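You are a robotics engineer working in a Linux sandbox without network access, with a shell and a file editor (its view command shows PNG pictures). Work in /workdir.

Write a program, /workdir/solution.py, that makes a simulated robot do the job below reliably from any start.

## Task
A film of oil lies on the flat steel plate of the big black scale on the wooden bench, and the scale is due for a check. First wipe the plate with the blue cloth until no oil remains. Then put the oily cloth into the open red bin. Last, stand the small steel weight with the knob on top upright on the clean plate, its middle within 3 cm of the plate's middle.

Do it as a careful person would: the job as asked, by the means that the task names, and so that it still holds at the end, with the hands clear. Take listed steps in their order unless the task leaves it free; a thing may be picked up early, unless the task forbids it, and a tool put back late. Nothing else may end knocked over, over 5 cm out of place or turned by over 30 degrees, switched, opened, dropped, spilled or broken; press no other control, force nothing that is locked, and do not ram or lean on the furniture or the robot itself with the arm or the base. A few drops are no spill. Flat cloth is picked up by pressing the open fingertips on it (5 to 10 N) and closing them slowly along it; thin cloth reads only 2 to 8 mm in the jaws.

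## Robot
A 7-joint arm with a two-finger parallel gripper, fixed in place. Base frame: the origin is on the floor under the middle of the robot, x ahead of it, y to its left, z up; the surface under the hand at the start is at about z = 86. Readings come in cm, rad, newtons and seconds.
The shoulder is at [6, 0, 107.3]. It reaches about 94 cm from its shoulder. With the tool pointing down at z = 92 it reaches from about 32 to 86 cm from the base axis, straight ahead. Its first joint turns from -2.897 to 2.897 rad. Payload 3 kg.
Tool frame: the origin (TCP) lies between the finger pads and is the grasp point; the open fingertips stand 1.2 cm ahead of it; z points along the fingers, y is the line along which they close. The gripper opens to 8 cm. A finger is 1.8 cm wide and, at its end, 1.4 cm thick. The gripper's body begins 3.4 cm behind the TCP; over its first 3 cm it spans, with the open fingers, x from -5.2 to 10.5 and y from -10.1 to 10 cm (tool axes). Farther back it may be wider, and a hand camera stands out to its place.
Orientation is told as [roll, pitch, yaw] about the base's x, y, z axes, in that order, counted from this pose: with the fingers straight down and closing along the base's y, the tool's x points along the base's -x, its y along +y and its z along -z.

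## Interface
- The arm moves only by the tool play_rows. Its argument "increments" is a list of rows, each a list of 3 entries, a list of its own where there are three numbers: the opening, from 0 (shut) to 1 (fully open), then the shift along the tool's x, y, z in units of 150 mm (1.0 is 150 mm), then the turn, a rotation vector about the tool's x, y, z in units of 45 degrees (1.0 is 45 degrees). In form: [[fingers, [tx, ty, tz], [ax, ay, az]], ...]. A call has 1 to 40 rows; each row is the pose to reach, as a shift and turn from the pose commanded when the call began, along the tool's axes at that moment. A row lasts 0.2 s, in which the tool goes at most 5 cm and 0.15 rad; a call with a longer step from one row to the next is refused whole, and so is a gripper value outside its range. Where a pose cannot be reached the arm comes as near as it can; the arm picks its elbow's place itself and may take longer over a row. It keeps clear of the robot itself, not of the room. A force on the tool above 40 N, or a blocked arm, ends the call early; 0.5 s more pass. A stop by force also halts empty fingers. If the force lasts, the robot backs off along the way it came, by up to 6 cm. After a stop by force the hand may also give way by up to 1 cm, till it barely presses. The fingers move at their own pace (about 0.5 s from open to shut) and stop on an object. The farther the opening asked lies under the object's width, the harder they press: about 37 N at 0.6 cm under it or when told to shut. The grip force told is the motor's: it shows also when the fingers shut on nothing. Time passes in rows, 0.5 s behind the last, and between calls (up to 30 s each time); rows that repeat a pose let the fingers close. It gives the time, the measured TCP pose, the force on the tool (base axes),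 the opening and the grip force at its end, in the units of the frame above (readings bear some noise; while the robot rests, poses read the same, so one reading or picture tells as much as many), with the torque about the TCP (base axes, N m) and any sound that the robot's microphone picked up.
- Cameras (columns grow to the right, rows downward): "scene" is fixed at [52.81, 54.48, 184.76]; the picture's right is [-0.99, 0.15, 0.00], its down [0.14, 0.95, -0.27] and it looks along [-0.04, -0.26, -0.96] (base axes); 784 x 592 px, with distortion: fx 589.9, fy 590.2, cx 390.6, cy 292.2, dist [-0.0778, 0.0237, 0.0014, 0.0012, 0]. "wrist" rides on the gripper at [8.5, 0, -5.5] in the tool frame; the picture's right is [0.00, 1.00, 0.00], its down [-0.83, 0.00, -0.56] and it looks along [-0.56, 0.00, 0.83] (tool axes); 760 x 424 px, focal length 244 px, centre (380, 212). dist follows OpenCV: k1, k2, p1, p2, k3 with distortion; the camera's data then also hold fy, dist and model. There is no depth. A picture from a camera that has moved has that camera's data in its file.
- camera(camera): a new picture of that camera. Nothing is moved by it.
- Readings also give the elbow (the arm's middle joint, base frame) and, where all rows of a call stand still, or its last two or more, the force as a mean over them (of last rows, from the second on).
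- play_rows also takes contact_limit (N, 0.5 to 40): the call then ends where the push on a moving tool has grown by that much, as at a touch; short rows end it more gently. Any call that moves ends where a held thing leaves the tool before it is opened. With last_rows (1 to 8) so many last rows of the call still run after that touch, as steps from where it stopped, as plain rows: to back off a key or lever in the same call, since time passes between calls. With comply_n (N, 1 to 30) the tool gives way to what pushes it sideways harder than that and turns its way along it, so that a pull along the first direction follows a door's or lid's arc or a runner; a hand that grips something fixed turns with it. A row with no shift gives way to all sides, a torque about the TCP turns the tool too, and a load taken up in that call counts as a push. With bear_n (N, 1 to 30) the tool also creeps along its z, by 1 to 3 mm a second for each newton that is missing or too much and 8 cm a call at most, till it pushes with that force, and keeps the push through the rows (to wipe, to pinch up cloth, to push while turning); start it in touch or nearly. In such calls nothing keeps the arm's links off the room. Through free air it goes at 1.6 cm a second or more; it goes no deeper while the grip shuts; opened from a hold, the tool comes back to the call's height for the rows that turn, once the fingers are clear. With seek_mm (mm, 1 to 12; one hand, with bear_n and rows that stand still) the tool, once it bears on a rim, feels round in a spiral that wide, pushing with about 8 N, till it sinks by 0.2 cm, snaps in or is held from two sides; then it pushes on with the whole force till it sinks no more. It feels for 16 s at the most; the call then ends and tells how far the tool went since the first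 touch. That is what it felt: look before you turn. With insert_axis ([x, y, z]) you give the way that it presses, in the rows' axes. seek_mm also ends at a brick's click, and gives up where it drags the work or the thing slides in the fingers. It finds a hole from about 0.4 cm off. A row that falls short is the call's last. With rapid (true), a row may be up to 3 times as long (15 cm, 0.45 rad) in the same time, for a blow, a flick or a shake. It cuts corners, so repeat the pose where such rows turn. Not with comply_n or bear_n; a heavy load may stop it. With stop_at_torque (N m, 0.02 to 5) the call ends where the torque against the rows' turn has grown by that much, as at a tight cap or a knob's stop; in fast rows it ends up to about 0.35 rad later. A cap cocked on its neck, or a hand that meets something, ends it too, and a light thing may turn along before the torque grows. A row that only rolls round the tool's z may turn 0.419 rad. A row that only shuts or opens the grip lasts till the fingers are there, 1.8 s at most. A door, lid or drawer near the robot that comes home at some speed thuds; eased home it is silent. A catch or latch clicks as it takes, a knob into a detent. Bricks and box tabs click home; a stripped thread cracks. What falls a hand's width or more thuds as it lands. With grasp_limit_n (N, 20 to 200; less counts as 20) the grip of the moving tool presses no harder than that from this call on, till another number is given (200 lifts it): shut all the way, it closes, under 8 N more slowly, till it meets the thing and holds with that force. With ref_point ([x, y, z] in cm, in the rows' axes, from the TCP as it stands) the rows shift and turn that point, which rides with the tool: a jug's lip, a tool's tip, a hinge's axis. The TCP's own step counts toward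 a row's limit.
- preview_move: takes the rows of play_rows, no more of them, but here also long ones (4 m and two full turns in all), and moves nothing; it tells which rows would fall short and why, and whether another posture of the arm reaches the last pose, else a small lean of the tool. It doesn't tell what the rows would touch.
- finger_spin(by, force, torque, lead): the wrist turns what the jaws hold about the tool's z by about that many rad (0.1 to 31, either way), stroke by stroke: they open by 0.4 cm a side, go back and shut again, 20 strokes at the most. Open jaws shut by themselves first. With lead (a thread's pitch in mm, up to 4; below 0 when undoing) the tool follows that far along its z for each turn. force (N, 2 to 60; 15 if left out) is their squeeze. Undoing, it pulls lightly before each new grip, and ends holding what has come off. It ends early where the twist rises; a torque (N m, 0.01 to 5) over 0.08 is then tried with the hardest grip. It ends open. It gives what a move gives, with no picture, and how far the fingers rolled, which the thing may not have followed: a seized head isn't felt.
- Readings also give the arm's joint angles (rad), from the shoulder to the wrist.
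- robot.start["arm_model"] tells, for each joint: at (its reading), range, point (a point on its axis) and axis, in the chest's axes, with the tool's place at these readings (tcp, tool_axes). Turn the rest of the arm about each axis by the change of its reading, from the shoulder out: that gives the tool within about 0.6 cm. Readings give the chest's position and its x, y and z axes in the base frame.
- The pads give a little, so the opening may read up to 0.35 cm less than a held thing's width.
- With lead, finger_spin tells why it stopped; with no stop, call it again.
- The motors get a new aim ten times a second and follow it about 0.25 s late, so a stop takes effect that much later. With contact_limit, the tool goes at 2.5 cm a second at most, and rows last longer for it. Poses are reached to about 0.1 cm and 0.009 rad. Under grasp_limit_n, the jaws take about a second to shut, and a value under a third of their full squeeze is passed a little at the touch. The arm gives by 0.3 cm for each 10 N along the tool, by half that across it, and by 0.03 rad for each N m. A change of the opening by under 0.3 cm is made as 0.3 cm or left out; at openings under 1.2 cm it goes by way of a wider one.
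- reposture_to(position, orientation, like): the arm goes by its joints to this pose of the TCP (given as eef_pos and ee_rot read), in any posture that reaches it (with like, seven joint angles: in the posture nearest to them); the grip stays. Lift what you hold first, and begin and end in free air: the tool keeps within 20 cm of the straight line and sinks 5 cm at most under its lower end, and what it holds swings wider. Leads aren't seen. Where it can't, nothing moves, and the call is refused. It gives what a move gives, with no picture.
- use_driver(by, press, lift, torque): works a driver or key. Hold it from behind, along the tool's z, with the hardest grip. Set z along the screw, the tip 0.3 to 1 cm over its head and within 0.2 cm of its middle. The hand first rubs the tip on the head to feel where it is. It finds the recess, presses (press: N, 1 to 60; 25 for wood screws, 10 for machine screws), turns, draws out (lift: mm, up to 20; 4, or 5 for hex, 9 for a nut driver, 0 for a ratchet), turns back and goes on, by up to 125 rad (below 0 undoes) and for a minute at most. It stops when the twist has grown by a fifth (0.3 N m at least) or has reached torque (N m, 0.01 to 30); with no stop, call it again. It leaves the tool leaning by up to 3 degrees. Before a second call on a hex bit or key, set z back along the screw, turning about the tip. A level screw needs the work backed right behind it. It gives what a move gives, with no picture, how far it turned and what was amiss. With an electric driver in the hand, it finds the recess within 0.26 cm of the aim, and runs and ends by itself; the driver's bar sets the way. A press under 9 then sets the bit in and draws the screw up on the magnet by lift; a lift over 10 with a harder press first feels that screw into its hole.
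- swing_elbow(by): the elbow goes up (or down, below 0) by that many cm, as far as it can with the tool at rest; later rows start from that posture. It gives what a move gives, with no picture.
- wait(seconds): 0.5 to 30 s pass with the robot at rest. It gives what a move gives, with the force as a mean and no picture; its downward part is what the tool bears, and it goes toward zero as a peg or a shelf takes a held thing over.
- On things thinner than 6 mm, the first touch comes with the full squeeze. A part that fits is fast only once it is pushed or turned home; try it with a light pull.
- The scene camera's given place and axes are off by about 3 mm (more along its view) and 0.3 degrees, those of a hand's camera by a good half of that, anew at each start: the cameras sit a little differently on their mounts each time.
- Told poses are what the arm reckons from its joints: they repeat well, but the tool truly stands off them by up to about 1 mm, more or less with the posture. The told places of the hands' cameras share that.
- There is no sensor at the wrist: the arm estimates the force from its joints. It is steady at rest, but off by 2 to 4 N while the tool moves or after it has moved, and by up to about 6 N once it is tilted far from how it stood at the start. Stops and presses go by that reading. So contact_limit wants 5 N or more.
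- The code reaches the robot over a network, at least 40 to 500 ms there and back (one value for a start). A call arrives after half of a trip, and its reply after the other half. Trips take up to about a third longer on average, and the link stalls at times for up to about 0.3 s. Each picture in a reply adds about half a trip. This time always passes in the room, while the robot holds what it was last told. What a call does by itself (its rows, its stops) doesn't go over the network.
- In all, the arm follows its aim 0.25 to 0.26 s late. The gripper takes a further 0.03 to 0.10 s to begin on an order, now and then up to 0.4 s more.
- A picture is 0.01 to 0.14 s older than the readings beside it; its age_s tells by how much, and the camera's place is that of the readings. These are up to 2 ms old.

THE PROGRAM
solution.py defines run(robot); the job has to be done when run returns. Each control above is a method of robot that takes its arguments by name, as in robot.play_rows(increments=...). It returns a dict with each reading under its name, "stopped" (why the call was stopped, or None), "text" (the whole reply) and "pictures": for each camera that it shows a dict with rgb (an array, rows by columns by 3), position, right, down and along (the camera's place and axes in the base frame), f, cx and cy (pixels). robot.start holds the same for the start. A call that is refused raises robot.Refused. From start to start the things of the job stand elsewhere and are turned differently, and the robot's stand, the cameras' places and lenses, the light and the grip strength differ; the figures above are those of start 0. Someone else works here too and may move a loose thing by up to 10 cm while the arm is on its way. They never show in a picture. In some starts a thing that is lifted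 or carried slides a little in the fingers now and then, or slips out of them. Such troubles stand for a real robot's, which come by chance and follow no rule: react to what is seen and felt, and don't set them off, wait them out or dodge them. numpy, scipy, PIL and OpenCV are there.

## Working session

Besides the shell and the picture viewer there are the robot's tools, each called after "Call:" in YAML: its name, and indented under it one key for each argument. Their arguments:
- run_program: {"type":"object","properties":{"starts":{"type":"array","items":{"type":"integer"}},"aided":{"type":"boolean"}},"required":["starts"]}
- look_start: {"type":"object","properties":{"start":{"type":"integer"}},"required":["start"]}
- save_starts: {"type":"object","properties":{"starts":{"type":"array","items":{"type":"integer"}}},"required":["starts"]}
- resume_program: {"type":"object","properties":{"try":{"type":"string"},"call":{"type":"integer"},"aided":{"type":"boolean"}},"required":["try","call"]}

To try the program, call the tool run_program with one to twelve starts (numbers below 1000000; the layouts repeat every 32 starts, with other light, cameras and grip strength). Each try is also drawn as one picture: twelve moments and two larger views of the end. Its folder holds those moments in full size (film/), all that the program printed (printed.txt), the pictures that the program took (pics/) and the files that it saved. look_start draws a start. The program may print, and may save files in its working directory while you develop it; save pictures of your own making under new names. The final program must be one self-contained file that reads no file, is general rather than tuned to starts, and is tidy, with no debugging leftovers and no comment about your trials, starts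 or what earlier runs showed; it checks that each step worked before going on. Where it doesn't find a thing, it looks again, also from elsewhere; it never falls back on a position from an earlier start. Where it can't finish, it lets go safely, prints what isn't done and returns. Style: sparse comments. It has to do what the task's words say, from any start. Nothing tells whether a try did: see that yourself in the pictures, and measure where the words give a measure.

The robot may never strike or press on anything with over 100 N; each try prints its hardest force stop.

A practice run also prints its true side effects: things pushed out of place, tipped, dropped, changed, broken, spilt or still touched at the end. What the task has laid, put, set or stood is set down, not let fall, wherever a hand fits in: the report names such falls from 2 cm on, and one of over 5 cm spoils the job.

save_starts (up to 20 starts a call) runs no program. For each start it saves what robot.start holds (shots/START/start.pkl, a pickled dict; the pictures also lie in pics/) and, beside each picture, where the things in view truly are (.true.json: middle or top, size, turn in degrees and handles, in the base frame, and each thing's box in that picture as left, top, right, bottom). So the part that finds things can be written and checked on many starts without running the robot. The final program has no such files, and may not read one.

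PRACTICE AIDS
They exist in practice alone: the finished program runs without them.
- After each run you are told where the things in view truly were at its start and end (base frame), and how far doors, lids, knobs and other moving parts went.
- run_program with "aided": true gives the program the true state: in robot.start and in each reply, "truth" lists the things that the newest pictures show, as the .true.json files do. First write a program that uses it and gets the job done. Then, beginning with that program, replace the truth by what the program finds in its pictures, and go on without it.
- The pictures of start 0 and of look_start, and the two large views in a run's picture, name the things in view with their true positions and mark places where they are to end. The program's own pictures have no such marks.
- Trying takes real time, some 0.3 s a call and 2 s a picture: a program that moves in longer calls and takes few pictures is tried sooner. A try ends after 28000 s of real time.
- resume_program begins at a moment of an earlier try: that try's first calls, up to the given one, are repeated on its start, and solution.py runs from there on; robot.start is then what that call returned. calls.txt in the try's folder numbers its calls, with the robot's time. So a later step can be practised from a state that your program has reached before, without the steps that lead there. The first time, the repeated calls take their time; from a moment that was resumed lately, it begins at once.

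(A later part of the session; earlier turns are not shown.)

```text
truly, at the end (base frame, cm): microfiber cloth middle [38.8, -27.5, 87.9], its own corners [[39.8, -30.2, 86.5], [35.4, -20.2, 86.4], [37.8, -20.9, 86.5], [42.5, -30.5, 86.9]], 23% lying open; reject bin middle [39.4, -26.8, 88.7], turned 111.0 degrees; check weight middle [15.6, -41.6, 93.9], turned 17.0 degrees; postal scale pan top top [16.0, -41.6, 91.2], turned 180.0 degrees; postal scale pan middle [16.0, -41.6, 90.9], slid to 0.01 (shut -0.1, open 0.9); postal scale middle [15.5, -38.1, 87.7], turned 180.0 degrees; postal scale tare button middle [6.8, -26.3, 89.1], slid to -0.0 (shut 0.0, open 0.2); postal scale power switch middle [25.4, -26.1, 89.2], turned to -9.0 degrees (shut -9.0, open 9.0); insert press power switch middle [8.5, -75.6, 90.8], turned to -9.0 degrees (shut -9.0, open 9.0); insert press ram middle [-3.0, -75.0, 113.6], slid to -0.0 (shut -0.2, open 7.2); sensor housing middle [-15.0, -50.0, 87.2], turned 163.0 degrees; insert press sliding jig middle [-3.0, -72.7, 88.2], slid to 0.0 (shut 0.0, open 10.0); washer middle [21.0, -81.0, 93.9], turned 180.0 degrees; star knob middle [31.5, -81.5, 101.8], turned -96.0 degrees; hardware cabinet springs drawer middle [21.0, -85.2, 108.8], slid to 0.0 (shut 0.0, open 12.5); hardware cabinet clips drawer middle [21.0, -85.2, 102.0], slid to 0.0 (shut 0.0, open 12.5)
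truly, parts that move: postal scale pan slides from -1 (shut) to 9 (open) mm: 0 at the start, 0 to 0.7 on the way, 0.1 at the end; postal scale tare button slides from 0 (shut) to 2 (open) mm: -0 at the start, -0 to -0 on the way, -0 at the end; postal scale power switch turns from -9 (shut) to 9 (open) degrees: -9 at the start, -9 to -9 on the way, -9 at the end; insert press ram slides from -2 (shut) to 72 (open) mm: -0 at the start, -0 to -0 on the way, -0 at the end; insert press power switch turns from -9 (shut) to 9 (open) degrees: -9 at the start, -9 to -9 on the way, -9 at the end; insert press sliding jig slides from 0 (shut) to 100 (open) mm: 0 at the start, 0 to 0 on the way, 0 at the end; hardware cabinet springs drawer slides from 0 (shut) to 125 (open) mm: 0 at the start, 0 to 0 on the way, 0 at the end; hardware cabinet clips drawer slides from 0 (shut) to 125 (open) mm: 0 at the start, 0 to 0 on the way, 0 at the end
The plate is wiped, the cloth is in the bin and the weight stands on the plate.

start 378: the program ran to its end; ended at 191 s after 69 calls; force stops 0; side effects: check weight was let fall 4 cm into its place; picture: runs/031_start378/film.png
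truly, at the start (base frame, cm): microfiber cloth middle [66.5, -1.7, 86.1], its own corners [[66.8, 12.5, 86.2], [52.7, -0.9, 86.1], [65.8, -15.0, 86.1], [80.3, -1.8, 86.1]], 100% lying open; reject bin middle [49.9, 11.3, 88.7], turned -131.0 degrees; check weight middle [54.9, -8.0, 88.7], turned 106.0 degrees; postal scale pan top top [40.7, -18.1, 91.2], turned -135.0 degrees; insert press ram middle [50.9, -55.1, 113.6], slid to -0.0 (shut -0.2, open 7.2); postal scale pan middle [40.7, -18.1, 90.9], slid to 0.0 (shut -0.1, open 0.9); postal scale middle [37.9, -15.9, 87.7], turned -135.0 degrees; insert press lever middle [47.5, -59.9, 124.7], turned to -0.0 degrees (shut 0.0, open 75.0); sensor housing middle [24.8, -46.0, 87.2], turned -152.0 degrees; postal scale tare button middle [23.4, -13.8, 89.1], slid to -0.0 (shut 0.0, open 0.2); insert press power switch middle [59.4, -47.4, 90.8], turned to -9.0 degrees (shut -9.0, open 9.0); insert press sliding jig middle [49.3, -53.5, 88.2], slid to 0.0 (shut 0.0, open 10.0); sensor housing middle [19.8, -50.9, 87.2], turned -146.0 degrees; postal scale power switch middle [36.4, -0.5, 89.2], turned to -9.0 degrees (shut -9.0, open 9.0); hardware cabinet springs drawer middle [75.1, -45.4, 108.8], slid to 0.0 (shut 0.0, open 12.5); washer middle [72.1, -42.4, 93.9], turned -135.0 degrees
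truly, at the end (base frame, cm): microfiber cloth middle [50.0, 11.8, 88.2], its own corners [[42.9, 9.0, 86.5], [53.9, 7.4, 86.5], [52.9, 13.4, 86.5], [50.5, 18.9, 86.4]], 26% lying open; reject bin middle [49.9, 11.3, 88.7], turned -131.0 degrees; check weight middle [41.7, -17.4, 93.9], turned 85.0 degrees; postal scale pan top top [40.7, -18.1, 91.2], turned -135.0 degrees; postal scale pan middle [40.7, -18.1, 90.9], slid to 0.01 (shut -0.1, open 0.9); postal scale middle [37.9, -15.9, 87.7], turned -135.0 degrees; postal scale power switch middle [36.4, -0.5, 89.2], turned to -9.0 degrees (shut -9.0, open 9.0); postal scale tare button middle [23.4, -13.8, 89.1], slid to -0.0 (shut 0.0, open 0.2); insert press power switch middle [59.4, -47.4, 90.8], turned to -9.0 degrees (shut -9.0, open 9.0); insert press ram middle [50.9, -55.1, 113.6], slid to -0.0 (shut -0.2, open 7.2); sensor housing middle [24.8, -46.0, 87.2], turned -152.0 degrees; washer middle [72.1, -42.4, 93.9], turned -135.0 degrees; insert press sliding jig middle [49.3, -53.5, 88.2], slid to 0.0 (shut 0.0, open 10.0); star knob middle [79.9, -35.3, 101.8], turned -51.0 degrees; disc magnet middle [82.0, -33.9, 107.6], turned -135.0 degrees; hardware cabinet clips drawer middle [75.1, -45.4, 102.0], slid to 0.0 (shut 0.0, open 12.5)
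truly, parts that move: insert press ram slides from -2 (shut) to 72 (open) mm: -0 at the start, -0 to -0 on the way, -0 at the end; postal scale pan slides from -1 (shut) to 9 (open) mm: 0 at the start, 0 to 0.6 on the way, 0.1 at the end; insert press lever turns from 0 (shut) to 75 (open) degrees: -0 at the start, -0 to -0 on the way, -0 at the end; postal scale tare button slides from 0 (shut) to 2 (open) mm: -0 at the start, -0 to -0 on the way, -0 at the end; insert press power switch turns from -9 (shut) to 9 (open) degrees: -9 at the start, -9 to -9 on the way, -9 at the end; insert press sliding jig slides from 0 (shut) to 100 (open) mm: 0 at the start, 0 to 0 on the way, 0 at the end; postal scale power switch turns from -9 (shut) to 9 (open) degrees: -9 at the start, -9 to -9 on the way, -9 at the end; hardware cabinet springs drawer slides from 0 (shut) to 125 (open) mm: 0 at the start, 0 to 0 on the way, 0 at the end
Trying again: the weight slipped out
The plate is wiped, the cloth is in the bin and the weight stands on the plate.

start 382: the program ran to its end; ended at 200 s after 70 calls; force stops 0; side effects: none; picture: runs/031_start382/film.png
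truly, at the start (base frame, cm): microfiber cloth middle [53.2, 50.8, 86.1], its own corners [[43.4, 61.1, 86.2], [42.9, 41.6, 86.1], [62.1, 40.9, 86.1], [63.1, 60.5, 86.1]], 100% lying open; reject bin middle [32.7, 53.2, 88.7], turned 108.0 degrees; check weight middle [79.3, 23.1, 88.7], turned 100.0 degrees; postal scale pan top top [46.6, 21.0, 91.2], turned -90.0 degrees; magnifier lamp head middle [14.0, 60.4, 120.7], turned to 0.1 degrees (shut -45.0, open 45.0); postal scale power switch middle [31.1, 30.4, 89.2], turned to -9.0 degrees (shut -9.0, open 9.0); safety goggles middle [-1.0, 58.0, 89.7], turned 0.0 degrees; insulating tape middle [-10.0, 45.0, 86.9], turned -90.0 degrees; postal scale tare button middle [31.3, 11.8, 89.1], slid to -0.0 (shut 0.0, open 0.2); postal scale pan middle [46.6, 21.0, 90.9], slid to 0.0 (shut -0.1, open 0.9)
truly, at the end (base frame, cm): microfiber cloth middle [33.0, 52.8, 88.0], its own corners [[31.6, 50.4, 86.4], [31.8, 47.6, 86.4], [29.2, 53.8, 86.4], [33.4, 57.8, 86.4]], 22% lying open; reject bin middle [32.7, 53.2, 88.7], turned 108.0 degrees; check weight middle [46.4, 21.0, 93.9], turned -140.0 degrees; postal scale pan top top [46.6, 21.0, 91.2], turned -90.0 degrees; postal scale pan middle [46.6, 21.0, 90.9], slid to 0.01 (shut -0.1, open 0.9); postal scale middle [43.1, 20.6, 87.7], turned -90.0 degrees; postal scale power switch middle [31.1, 30.4, 89.2], turned to -9.0 degrees (shut -9.0, open 9.0); postal scale tare button middle [31.3, 11.8, 89.1], slid to -0.0 (shut 0.0, open 0.2); insert press power switch middle [80.6, 13.5, 90.8], turned to -9.0 degrees (shut -9.0, open 9.0); insert press ram middle [80.0, 2.0, 113.6], slid to -0.0 (shut -0.2, open 7.2); sensor housing middle [55.0, -10.0, 87.2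], turned -107.0 degrees; insert press sliding jig middle [77.7, 2.0, 88.2], slid to 0.0 (shut 0.0, open 10.0); star knob middle [86.5, 36.5, 101.8], turned -6.0 degrees; hardware cabinet springs drawer middle [90.2, 26.0, 108.8], slid to 0.0 (shut 0.0, open 12.5); hardware cabinet clips drawer middle [90.2, 26.0, 102.0], slid to 0.0 (shut 0.0, open 12.5); nut middle [86.0, 36.5, 94.1], turned -90.0 degrees
truly, parts that move: magnifier lamp head turns from -45 (shut) to 45 (open) degrees: 0.1 at the start, 0.1 to 0.1 on the way, 0.1 at the end; postal scale power switch turns from -9 (shut) to 9 (open) degrees: -9 at the start, -9 to -9 on the way, -9 at the end; postal scale tare button slides from 0 (shut) to 2 (open) mm: -0 at the start, -0 to -0 on the way, -0 at the end; postal scale pan slides from -1 (shut) to 9 (open) mm: 0 at the start, 0 to 0.7 on the way, 0.1 at the end; insert press ram slides from -2 (shut) to 72 (open) mm: -0 at the start, -0 to -0 on the way, -0 at the end; insert press power switch turns from -9 (shut) to 9 (open) degrees: -9 at the start, -9 to -9 on the way, -9 at the end; color fan deck purple leaf turns from -80 (shut) to 80 (open) degrees: 42 at the start, 42 to 42 on the way, 42 at the end; color fan deck pink leaf turns from -80 (shut) to 80 (open) degrees: 30 at the start, 30 to 30 on the way, 30 at the end
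The plate is wiped, the cloth is in the bin and the weight stands on the plate.
```

```bash
cd /workdir; ls; ls dev src; wc -l solution.py src/*; cd dev; A="352:51.6:26 355:46.6:21 358:51.6:21 361:41.6:16 364:41.6:16 367:46.6:21 368:46.6:16 371:46.6:21 375:51.6:26 377:16:-41.6 378:40.7:-18.1 382:46.6:21"; cat o4.py; python o4.py 031 $A
```

```text
dev
out
pics
runs
shots
solution.py
src
start0
dev:
aid1.py
aid2.py
b1.py
build.sh
c1.py
cdrop.py
common.py
drop.py
e1.py
e2.py
e3.py
exp1.py
final.sh
final_v1.py
lib0.py
ms.py
o1.py
o2.py
o3.py
o4.py
o5.py
o6.py
o7.py
oil1.py
oil_old.txt
oilset.pkl
oilset.py
p1.py
s1.py
sheet.py
slips.py
sol.py
sol_old.py
t1.py
t10.py
t11.py
t12.py
t2.py
t3.py
t4.py
t5.py
t6.py
t7.py
t8.py
t9.py
tab.py
trace.txt
w1.py
w2.py
w3.py
wd.py

src:
10_head.py
20_see.py
30_weight.py
35_oil.py
40_arm.py
50_room.py
60_plan.py
70_job.py
99_dbg.py
  1395 solution.py
   107 src/10_head.py
   197 src/20_see.py
   167 src/30_weight.py
    31 src/35_oil.py
   148 src/40_arm.py
   172 src/50_room.py
   165 src/60_plan.py
   408 src/70_job.py
    54 src/99_dbg.py
  2844 total
from common import *
import sys
cols=[]
for a in sys.argv[2:]:
    s,px,py=a.split(':'); run=f'/workdir/runs/{sys.argv[1]}_start{s}'
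    allp=sorted(glob.glob(run+'/pics/*.png')); o=np.array([float(px),float(py)])
    num=[int(f.split('/')[-1][:3]) for f in allp]
    k=int(np.argmax(np.diff(num)))+1     # first picture after the wipe
    col=[]
    for f in allp[k:k+2]:
        im=ortho(loadpic(f),o,np.eye(2),(-14,14),(-14,14),91.2,0.14)
        l=np.log(cv2.GaussianBlur(im.astype(np.float32),(0,0),0.8)+4); y=(l[...,0]+l[...,1])/2-l[...,2]
        y=np.clip(128+1500*(y-np.median(y[50:150,50:150])),0,255).astype(np.uint8)
        col+=[im[...,::-1],np.dstack([y]*3)]
    im=np.vstack(col).copy(); cv2.putText(im,s,(5,18),0,.6,(0,255,255),1); cols.append(im)
cv2.imwrite('/workdir/out/a.png',np.hstack(cols))
```

```bash
cd /workdir; cat solution.py | sed -n 1,520p
```

```text
"""Wipe the oil off the scale, put the cloth into the bin, stand the weight on the plate.

Lengths are in cm, angles in rad, and places in the base frame.
"""
from collections import namedtuple
from itertools import product

import cv2
import numpy as np
from scipy import ndimage, optimize, spatial
from scipy.spatial.transform import Rotation

BENCH = 86.0
PLATE_Z = BENCH + 5.2
PLATE_HALF = 11.5
PANEL_DEPTH = 8.5
PANEL_Z = BENCH + 3.4
WIPE_REACH = 8.5
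BIN_HALF = np.array([8.0, 6.0])
BIN_Z = BENCH + 5.5
CLOTH_AREA = 400.0
CARRY_Z = BENCH + 21.0
PINCH_REACH = 87.0
HANDLE_DEPTH = 1.6
CLUTTER_Z = BENCH + 4.0
RADIUS, SHOULDER, TOP = 1.38, 3.45, 5.4
# The weight's outline as (height over its foot, radius).
PROFILE = np.array([(0, RADIUS), (SHOULDER, RADIUS), (3.8, 0.5), (4.42, 0.5), (4.8, 0.9), (TOP, 0.68)])
WEIGHT_MAYBE, WEIGHT_SURE = 0.22, 0.36
UP = np.array([0.0, 0.0, 1.0])

Rect = namedtuple("Rect", "xy yaw")
Cloth = namedtuple("Cloth", "xy places depth crumpled")
Wall = namedtuple("Wall", "xy normal")
Weight = namedtuple("Weight", "foot axis score")


class Failed(Exception):
    """A step could not be done."""


class Hindered(Exception):
    """An attempt went wrong, and another one may follow."""


def heading(angle):
    return np.array([np.cos(angle), np.sin(angle)])


def bearing(vector):
    return float(np.arctan2(vector[1], vector[0]))


def unit(vectors):
    return vectors / (np.linalg.norm(vectors, axis=-1, keepdims=True) + 1e-9)


def turned(angle):
    return np.array([heading(angle), heading(angle + np.pi / 2)]).T


def wrapped(angle, period=2 * np.pi):
    return (angle + period / 2) % period - period / 2


def at_height(xy, z):
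    xy = np.asarray(xy, float)[..., :2]
    return np.concatenate([xy, np.full(xy.shape[:-1] + (1,), float(z))], -1)


def grid(centre, half, step, yaw=0.0):
    """Square grid of places; the first index runs along the turned x axis."""
    ticks = np.arange(-round(half / step), round(half / step) + 1) * step
    return np.stack(np.meshgrid(ticks, ticks, indexing="ij"), -1) @ turned(yaw).T + centre[:2]


def box_corners(x, y, z):
    return np.array(list(product(x, y, z)), float)


def best_of(scored):
    return max(scored, key=lambda entry: entry[0])[1] if scored else None


def middle_of(weight):
    return weight.foot + TOP / 2 * weight.axis


def disc(radius):
    return cv2.getStructuringElement(cv2.MORPH_ELLIPSE, (2 * radius + 1,) * 2)


def morph(mask, operation, radius):
    return cv2.morphologyEx(mask.astype(np.uint8), operation, disc(radius)) > 0


def blur(image, sigma):
    return cv2.GaussianBlur(np.asarray(image, np.float32), (0, 0), sigma)


def blur_within(image, mask, sigma):
    return blur(image * mask, sigma) / (blur(mask, sigma) + 1e-6)


def ramp(value, low, high):
    return np.clip((value - low) / (high - low), 0, 1)


# ---------------------------------------------------------------- seeing

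class Shot:
    """A picture as log colour ratios, with its camera; what lies behind the given solids is not valid."""

    def __init__(self, picture, solids):
        self.camera = picture
        self.position = np.asarray(picture["position"], float)
        self.axes = np.array([picture[k] for k in ("right", "down", "along")], float)
        red, green, blue = np.moveaxis(np.log(blur(picture["rgb"], 0.7) + 4), -1, 0)
        self.warm = red - blue
        self.green = green - (red + blue) / 2
        self.light = (red + green + blue) / 3
        self.valid = ~morph(self.silhouette(*solids), cv2.MORPH_DILATE, 5)
        woody = self.valid & (abs(self.warm - 0.62) < 0.33) & (abs(self.green - 0.09) < 0.08)
        self.wood_warm = float(np.median(self.warm[woody])) if woody.sum() > 500 else 0.6
        self.wood = (self.valid & (abs(self.warm - self.wood_warm - 0.1) < 0.38)
                     & (abs(self.green - 0.08) < 0.13))
        self.red = self.valid & (self.warm > 0.85) & (self.green < -0.35)
        self.blue = self.valid & (self.warm < self.wood_warm - 1.17) & (abs(self.green - 0.05) < 0.12)

    def pixels(self, points):
        camera = self.camera
        local = (np.asarray(points, float) - self.position) @ self.axes.T
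        depth = np.maximum(local[..., 2], 1e-3)
        x, y = np.clip(local[..., 0] / depth, -9, 9), np.clip(local[..., 1] / depth, -9, 9)
        if camera.get("dist") is not None:
            k1, k2, p1, p2, k3 = camera["dist"]
            r = np.minimum(x * x + y * y, 1.5)
            gain = 1 + k1 * r + k2 * r ** 2 + k3 * r ** 3
            x, y = (x * gain + 2 * p1 * x * y + p2 * (r + 2 * x * x),
                    y * gain + 2 * p2 * x * y + p1 * (r + 2 * y * y))
        return np.stack([camera["f"] * x + camera["cx"],
                         camera.get("fy", camera["f"]) * y + camera["cy"]], -1).astype(np.float32)

    def sample(self, points, *images):
        """The images' values at these places; zero outside the picture."""
        where = self.pixels(points)
        shape, count = where.shape[:-1], where.size // 2
        where = np.resize(where, (count // 1024 + 1, 1024, 2))
        values = [cv2.remap(np.asarray(image, np.float32), where, None, cv2.INTER_LINEAR)
                  .ravel()[:count].reshape(shape) for image in images]
        return values[0] if len(values) == 1 else values

    def silhouette(self, *solids):
        canvas = np.zeros(self.warm.shape, np.uint8)
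        for points in solids:
            hull = cv2.convexHull(np.round(self.pixels(points) * 16).astype(np.int32))
            cv2.fillConvexPoly(canvas, hull, 1, shift=4)
        return canvas > 0

    def behind(self, points, z):
        """Where the lines of sight through these points come down to a height."""
        rays = points - self.position
        return points + rays * (z - points[..., 2:]) / np.minimum(rays[..., 2:], -1e-3)


def plate_scores(shot, centre, half, step, yaw):
    """For each place, how much it looks like the middle of a plain grey square turned by yaw."""
    places = grid(centre, half + PLATE_HALF + 2, step, yaw)
    warm, green, light, valid = shot.sample(
        at_height(places, PLATE_Z), shot.warm, shot.green, shot.light, shot.valid)
    valid = morph(valid > 0.99, cv2.MORPH_ERODE, 1)
    slopes = [np.hypot(np.gradient(warm, step, axis=k), np.gradient(light, step, axis=k)) * valid
              for k in (0, 1)]
    steel = (1 - ramp(abs(warm - shot.wood_warm + 0.53), 0.28, 0.42)) * (abs(green) < 0.08)
    plain = np.where(valid, steel * (1 - ramp(np.maximum(*slopes), 0.12, 0.3)), 0.6)
    reach = round(PLATE_HALF / step)
    span = 2 * round((PLATE_HALF - 1.2) / step) + 1
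    inside = ndimage.uniform_filter(plain, span, mode="constant")
    sides = []
    for k in (0, 1):
        line = ndimage.uniform_filter1d(np.tanh(slopes[k] / 0.25), span, 1 - k, mode="constant")
        sides += [np.roll(line, reach, k), np.roll(line, -reach, k)]
    score = inside ** 3 * np.mean(np.sqrt(np.maximum(sides, 0)), 0) ** 2
    keep = (slice(reach + 2, -reach - 2),) * 2
    return score[keep], places[keep]


def find_plate(shot, near, within):
    """The plate's middle, with the yaw pointing away from the scale's panel."""
    def best(centre, half, step, yaws):
        found = []
        for yaw in yaws:
            score, places = plate_scores(shot, centre, half, step, yaw)
            found.append((score.max(), yaw, places.reshape(-1, 2)[score.argmax()]))
        return max(found, key=lambda entry: entry[0])

    _, yaw, xy = best(near, within, 0.5, np.radians(np.arange(0, 90, 3)))
    score, yaw, xy = best(xy, 1.5, 0.25, yaw + np.radians(np.arange(-3, 4)))
    band = box_corners(-PLATE_HALF - np.arange(2, 7), np.arange(-10, 11), [0])[:, :2]
    yaws = yaw + np.arange(4) * np.pi / 2
    wood, coloured, valid = np.mean([shot.sample(at_height(band @ turned(a).T + xy, BENCH + 3),
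                                                 shot.wood, shot.red | shot.blue, shot.valid) for a in yaws], -1).T
    if score < 0.3 or wood.sum() < 0.25 * valid.sum():
        return None
    # The panel is black, and more likely to face the robot than not.
    panel = valid - 2 * (wood + coloured) + 0.5 * np.cos(yaws - bearing(xy))
    return Rect(xy, wrapped(yaws[panel.argmax()]))


def patches(mask, least):
    labels, count = ndimage.label(mask)
    sizes = np.bincount(labels.ravel(), minlength=count + 1)
    return [labels == k for k in range(1, count + 1) if sizes[k] >= least]


def find_bin(shot, near, within):
    """Fit the bin's outline to the red parts of the picture; the hand and the cloth count for nothing."""
    step = 0.5
    places = grid(near, within + 12, step)
    red = shot.sample(at_height(places, BIN_Z - 2), shot.red) > 0.5
    neutral = ~shot.valid | ndimage.binary_fill_holes(shot.red | morph(shot.blue, cv2.MORPH_DILATE, 3))
    vote = np.where(shot.red, 1.0, np.where(neutral, 0.0, -1.0)).astype(np.float32)

    def corners(pose):
        return rect_corners(Rect(pose[:2], pose[2] / 8), BIN_HALF, BIN_Z)

    def misfit(pose):
        return -vote[shot.silhouette(corners(pose))].sum()

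    found = []
    for patch in patches(morph(red, cv2.MORPH_OPEN, 1), 50 / step ** 2):
        starts = [np.r_[places[patch].mean(0), 8 * yaw] for yaw in np.arange(8) * np.pi / 8]
        for start in sorted(starts, key=misfit)[:3]:
            pose = optimize.minimize(misfit, start, method="Nelder-Mead", options=dict(
                initial_simplex=np.vstack([start, start + 1.5 * np.eye(3)]), xatol=0.05, fatol=2)).x
            inside = shot.silhouette(corners(pose))
            around = morph(inside, cv2.MORPH_DILATE, 6) & ~inside
            hits, misses = (vote[inside] > 0).sum(), (vote[inside] < 0).sum()
            whole = cv2.contourArea(cv2.convexHull(shot.pixels(corners(pose))))
            if hits > 4 * misses and hits > 0.3 * whole and shot.red[around].mean() < 0.2:
                found.append(((hits - misses) / whole, Rect(pose[:2], pose[2] / 8)))
    return best_of(found)


def find_cloth(shot, near, within, room):
    """The blue patch of about the cloth's size that lies among the things on the bench."""
    step = 0.4
    places = grid(near, within + 16, step)
    blue, valid, wood, green, warm = shot.sample(
        np.dstack([places, room.ground(places)]), shot.blue, shot.valid, shot.wood, shot.green, shot.warm)
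    blue = morph(morph(morph(blue > 0.5, cv2.MORPH_OPEN, 1), cv2.MORPH_CLOSE, 2), cv2.MORPH_OPEN, 2)
    bare = (wood > 0.5) | (warm > -0.2) | (room.fixture_distance(places) < 1.5)
    found = []
    for patch in patches(blue, 35 / step ** 2):
        area, xy = patch.sum() * step ** 2, places[patch].mean(0)
        ring = morph(patch, cv2.MORPH_DILATE, 6) & ~morph(patch, cv2.MORPH_DILATE, 2)
        seen = ring & (valid > 0.99)
        if (area < 1.3 * CLOTH_AREA and np.median(green[patch]) > -0.035 and room.may_hold_cloth(xy)
                and seen.sum() > 0.5 * ring.sum() and bare[seen].mean() > 0.7):
            found.append((bare[seen].mean() * area * (0.3 + wood[seen].mean()), Cloth(
                xy, places[patch], step * ndimage.distance_transform_edt(patch)[patch], area < 0.6 * CLOTH_AREA)))
    return best_of(found)


def cloth_at_bin(shot, bin_):
    """The areas of blue that show inside the bin's rim, and outside it."""
    step = 0.25
    places = grid(bin_.xy, 20, step)
    beyond = rect_distance(places, bin_, BIN_HALF)
    blue = morph(shot.sample(at_height(places, BIN_Z), shot.blue) > 0.5, cv2.MORPH_OPEN, 2)
    cloth = np.zeros_like(blue)
    for patch in patches(blue, 4 / step ** 2):
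        cloth |= patch & (beyond[patch].min() < -0.5)
    return (cloth & (beyond < 0)).sum() * step ** 2, (cloth & (beyond > 0.6)).sum() * step ** 2


def find_wall(shot, near, within, plate):
    """The line along which the tall drawer cabinet stands on the bench, behind the scale."""
    step = 0.25
    places = grid(near, within, step)
    away = places - shot.position[:2]
    away /= np.linalg.norm(away, axis=-1, keepdims=True) + 1e-6
    frame = shot.valid & (shot.warm < shot.wood_warm - 0.95) & (abs(shot.green + 0.06) < 0.085)
    foot = shot.sample(at_height(places, BENCH), frame) > 0.5
    for back in (1.0, 2.5):
        foot &= shot.sample(at_height(places - back * away, BENCH), shot.wood) > 0.5
    points = places[foot & ((places - plate.xy) @ heading(plate.yaw) > 2 * PLATE_HALF)]
    best = (0, None, None)
    for angle in plate.yaw + np.radians(np.arange(-30, 30, 0.5)) if len(points) else ():
        across = points @ heading(angle)
        cells = np.floor((across - across.min()) / 0.5).astype(int)
        middle = across.min() + 0.5 * (np.convolve(np.bincount(cells), [1, 1]).argmax())
        on_line = abs(across - middle) < 0.6
        length = len(np.unique(np.round(points[on_line] @ heading(angle + np.pi / 2))))
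        if length + 1e-3 * on_line.sum() > best[0]:
            best = (length + 1e-3 * on_line.sum(), angle, on_line)
    if best[0] < 22:
        return None
    line = points[best[2]]
    xy = line.mean(0)
    normal = np.linalg.svd(line - xy, full_matrices=False)[2][1]
    normal *= -np.sign(normal @ heading(plate.yaw))
    return Wall(xy + 0.4 * normal, normal)



# The weight's model has its axes along the weight, aside, and toward the camera.

def circle(height, radius, count):
    angles = np.arange(count + 1) * 2 * np.pi / count
    return np.c_[np.full(count + 1, height), radius * np.cos(angles), radius * np.sin(angles)]


def weight_strokes():
    side = np.c_[np.vstack([np.linspace(*PROFILE[:2], 6), PROFILE[2:]]), np.zeros(10)]
    lines = [side, side * [1, -1, 1]] + [circle(*PROFILE[k], count) for k, count in ((0, 16), (1, 16), (4, 10), (5, 6))]
    return np.vstack([np.stack([line[:-1], line[1:]], 1) for line in lines])


def weight_skin():
    """Patches of the surface: places, and normals whose length is the area."""
    bands = [((0, 0), PROFILE[0]), (PROFILE[0], (1.7, RADIUS)), ((1.7, RADIUS), PROFILE[1]),
             PROFILE[1:3], PROFILE[3:5], PROFILE[4:6], (PROFILE[5], (TOP, 0))]
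    places, normals = [], []
    for low, high in np.array(bands):
        height, radius = (low + high) / 2
        places.append(circle(height, radius, 8)[:-1])
        normals.append(radius * circle(low[1] - high[1], high[0] - low[0], 8)[:-1])
    return np.vstack(places), np.vstack(normals)


def in_sight(points):
    """Which points the weight does not hide itself, for views from below its foot to over its top."""
    views = np.c_[-np.cos(SLANTS), 0 * SLANTS, np.sin(SLANTS)]
    rays = points[None, :, None] + views[:, None, None] * np.arange(0.2, 6, 0.1)[:, None]
    radius = np.interp(rays[..., 0], *PROFILE.T, left=0, right=0)
    return ~(np.hypot(rays[..., 1], rays[..., 2]) < radius - 0.1).any(-1)


SLANTS = np.linspace(0, np.pi, 37)
STROKES = weight_strokes()
SKIN, NORMALS = weight_skin()
STROKES_SEEN, SKIN_SEEN = in_sight(STROKES.mean(1)), in_sight(SKIN)


def mean_by(values, weights):
    return (values * weights).sum(1) / (weights.sum(1) + 1e-6)


class WeightView:
    """Scores poses of the weight by the edges and colours of one picture."""

    def __init__(self, shot, near, room):
        self.shot, self.room = shot, room
        sigma = max(0.3, 0.08 * shot.camera["f"] / np.linalg.norm(shot.position - at_height(near, BENCH + 3)))
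        tensor = 0
        for image, gain in ((shot.light, 1.0), (shot.warm, 1.5)):
            down, right = np.gradient(blur(image, sigma) * gain * np.hypot(sigma, 1.1))
            tensor = tensor + np.array([right ** 2 - down ** 2, 2 * right * down, right ** 2 + down ** 2])
        # Edge directions as doubled angles, so that clutter cancels out.
        self.edges = tensor[:2] / (tensor[2] + 0.04 ** 2) * shot.valid
        self.busy = blur(np.hypot(*self.edges), 8 * sigma + 2)
        tint = shot.warm - shot.wood_warm
        self.steel = (abs(tint + 0.45) < 0.8) & (abs(shot.green - 0.04) < 0.14) | ~shot.valid
        self.grey = ramp(-tint, 0.1, 0.35) * self.steel * shot.valid
        self.foreign = ~(shot.wood | shot.blue) & shot.valid

    def parts(self, feet, axes):
        shot, room = self.shot, self.room
        view = unit(shot.position - feet - TOP / 2 * axes)
        aside = unit(np.cross(axes, view))
        frames = np.stack([axes, aside, np.cross(aside, axes)], 1)
        cosine = np.clip(np.sum(axes * view, -1, keepdims=True), -1, 1)
        sine = np.sqrt(1 - cosine ** 2)
        slant = np.round(np.arccos(-cosine[:, 0]) / SLANTS[1]).astype(int)
        on_plate = feet[:, 2:] > PLATE_Z - 1

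        strokes = np.subtract(*(shot.pixels(feet[:, None] + STROKES[:, k] @ frames) for k in (0, 1)))
        length = np.linalg.norm(strokes, axis=-1) * STROKES_SEEN[slant]
        right, down = np.moveaxis(unit(strokes), -1, 0)
        middles = STROKES.mean(1)
        first, second = shot.sample(feet[:, None] + middles @ frames, *self.edges)
        support = (down ** 2 - right ** 2) * first - 2 * right * down * second
        upper = (middles[:, 0] - TOP / 2) * sine - middles[:, 2] * cosine > 0
        halves = [mean_by(support, length * half) for half in (upper, ~upper, middles[:, 1] > 0, middles[:, 1] < 0)]
        outline = mean_by(support, length)
        weakest = np.min(halves, 0)

        # Polished steel looks grey where it mirrors the room above, elsewhere like the bench.
        normals = NORMALS @ frames
        area = np.sum(normals * view[:, None], -1).clip(0) * SKIN_SEEN[slant]
        skyward = 2 * area * normals[..., 2] / np.sum(NORMALS ** 2, -1) - view[:, 2:] > 0
        steel, grey = shot.sample(feet[:, None] + SKIN @ frames, self.steel, self.grey)

        around = np.clip(1.15 * circle(0, 1, 16)[:-1, 1:], -1, 1)
        low = -RADIUS * abs(cosine)
        high = np.maximum(TOP * sine + 0.7 * abs(cosine), SHOULDER * sine + RADIUS * abs(cosine))
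        along = (low + high - TOP * sine) / 2 + ((high - low) / 2 + 0.8) * around[:, 1]
        ring = ((feet + TOP / 2 * axes)[:, None] + (RADIUS + 0.8) * around[:, :1] * aside[:, None]
                + along[..., None] * np.cross(view, aside)[:, None])
        on_bench, on_top = shot.behind(ring, BENCH), shot.behind(ring, PLATE_Z)
        bare = np.where(on_plate, rect_distance(on_top, room.plate, PLATE_HALF) < -0.8,
                        (room.wall_distance(on_bench) > 0) & (room.fixture_distance(on_bench) > 0)
                        & (room.fixture_distance(on_top) > 0))
        foreign, busy = shot.sample(ring, self.foreign, np.hypot(*self.edges))
        crowded = (np.where(on_plate, 0.6 * busy, foreign) * bare).mean(1)
        return outline, weakest, mean_by(steel, area), mean_by(grey, area * skyward), crowded, bare.mean(1)

    def score(self, feet, axes):
        outline, weakest, steel, grey, crowded, bare = self.parts(feet, axes)
        return ((outline + weakest) / 2 * steel * ramp(grey, -0.2, 0.8) * (1 - ramp(crowded, 0.08, 0.8))
                * ramp(bare, -0.4, 0.55))


def weight_poses(places, floors, angles):
    """Feet and axes of weights whose body is over these places; an angle of nan means upright."""
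    lying = np.isfinite(angles)[:, None]
    axes = np.where(lying, at_height(heading(np.nan_to_num(angles)).T, 0), UP)
    return np.c_[places, floors] + lying * (RADIUS * UP - SHOULDER / 2 * axes), axes


def weight_hull(weight, margin):
    aside = unit(np.cross(weight.axis, UP if weight.axis[2] < 0.5 else [1, 0, 0]))
    rings = [circle(height, radius + margin, 12)
             for height, radius in ((-margin, RADIUS), PROFILE[1], (TOP + margin, PROFILE[4, 1]))]
    return weight.foot + np.vstack(rings) @ [weight.axis, aside, np.cross(weight.axis, aside)]


def best_weights(views, room, places, angles):
    floors = room.ground(places)
    scores = np.array([np.mean([view.score(*weight_poses(places, floors, np.full(len(places), angle)))
                                for view in views], 0) for angle in angles])
    return scores.max(0), angles[scores.argmax(0)]


def refined_weight(views, room, place, angle, reach=0.45):
    for half, step, turn in ((reach, 0.15, 0.12), (0.15, 0.05, 0.04)):
        places = grid(place, half, step).reshape(-1, 2)
        scores, angles = best_weights(views, room, places, np.unique(angle + turn * np.arange(-2, 3)))
        place, angle = places[scores.argmax()], angles[scores.argmax()]
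    feet, axes = weight_poses(place[None], room.ground(place[None]), np.array([angle]))
    return Weight(feet[0], axes[0], float(scores.max()))


def track_weight(shots, weight, room):
    """The same pose of the weight, fitted anew."""
    place = (weight.foot + SHOULDER / 2 * weight.axis)[:2]
    angle = np.nan if weight.axis[2] > 0.5 else bearing(weight.axis)
    return refined_weight([WeightView(shot, place, room) for shot in shots], room, place, angle, 0.9)


def find_weights(shot, near, within, room, count=1):
    """The likeliest poses of the weight, upright or lying, the best first."""
    view = WeightView(shot, near, room)
    places = grid(near, within, 0.3).reshape(-1, 2)
    places = places[room.may_hold_weight(places)]
    floors = room.ground(places)
    busy, grey, foreign = shot.sample(np.c_[places, floors + 2], view.busy, blur(view.grey, 9), blur(view.foreign, 25))
    places = places[(busy > 0.12) & (grey > 0.03) & ((floors > BENCH) | (foreign < 0.75))]
    found = []
    for angles in (np.array([np.nan]), np.arange(18) * np.pi / 9) if len(places) else ():
        scores, angles = best_weights([view], room, places, angles)
        for _ in range(count + 2):
            k = scores.argmax()
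            found.append(refined_weight([view], room, places[k], angles[k]))
            scores[np.linalg.norm(places - places[k], axis=1) < 1.0] = -1
    distinct = []
    for weight in sorted(found, key=lambda entry: -entry.score):
        if all(np.linalg.norm(middle_of(weight) - middle_of(other)) > 5 for other in distinct):
            distinct.append(weight)
    return distinct[:count]


def find_oil(shots, plate):
    """Places on the plate that look oily in every picture that shows them.

    A film is yellower than the steel around it. Drops, also at the very rim, are darker and greener than
    the strip that runs through them along the nearest edge.
    """
    places = grid(plate.xy, PLATE_HALF + 2, 0.125, plate.yaw)
    whole = rect_distance(places, plate, PLATE_HALF - 1.5) < 1.25
    inner = rect_distance(places, plate, PLATE_HALF - 2.5) < 1.5
    ahead, aside = np.moveaxis(abs((places - plate.xy) @ turned(plate.yaw)), -1, 0)

    def excess(image):
        strips = [ndimage.median_filter(image, size) for size in ((1, 41), (41, 1))]
        return blur(image - np.where(ahead > aside, *strips), 1.6)

    oily, shown = whole.copy(), np.zeros_like(whole)
    for shot in shots:
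        yellow, green, light, seen = shot.sample(
            at_height(places, PLATE_Z), shot.warm / 2 + shot.green, shot.green, shot.light,
            shot.valid & (shot.warm > shot.wood_warm - 0.9))
        seen = morph(seen > 0.99, cv2.MORPH_ERODE, 6) & whole
        drops = np.min([excess(yellow), 2 * excess(green), -0.6 * excess(light)], 0) > 0.022
        for _ in range(2):
            yellow = yellow - blur_within(yellow, seen & inner, 8)
        film = inner & (blur_within(yellow, seen & inner, 1.6) > 0.028)
        oily &= morph(seen & (film | drops), cv2.MORPH_DILATE, 3) | ~seen
        shown |= seen
    return places[oily & shown] if shown[whole].mean() > 0.85 else None


# ---------------------------------------------------------------- moving

# A pose is (x, y, z, yaw, lean x, lean y); the lean is the way the fingers point, times its angle.
FINGERS_DOWN = np.diag([-1.0, 1.0, -1.0])
CAMERA = np.array([8.5, 0.0, -5.5])


def pose_of(position, yaw, lean=(0.0, 0.0)):
    return np.r_[position, yaw, lean]


def pitched(position, yaw, pitch):
    """The tool turned about its closing line; a positive pitch lowers the camera."""
    return pose_of(position, yaw, pitch * heading(yaw))


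def rotation_of(pose):
```

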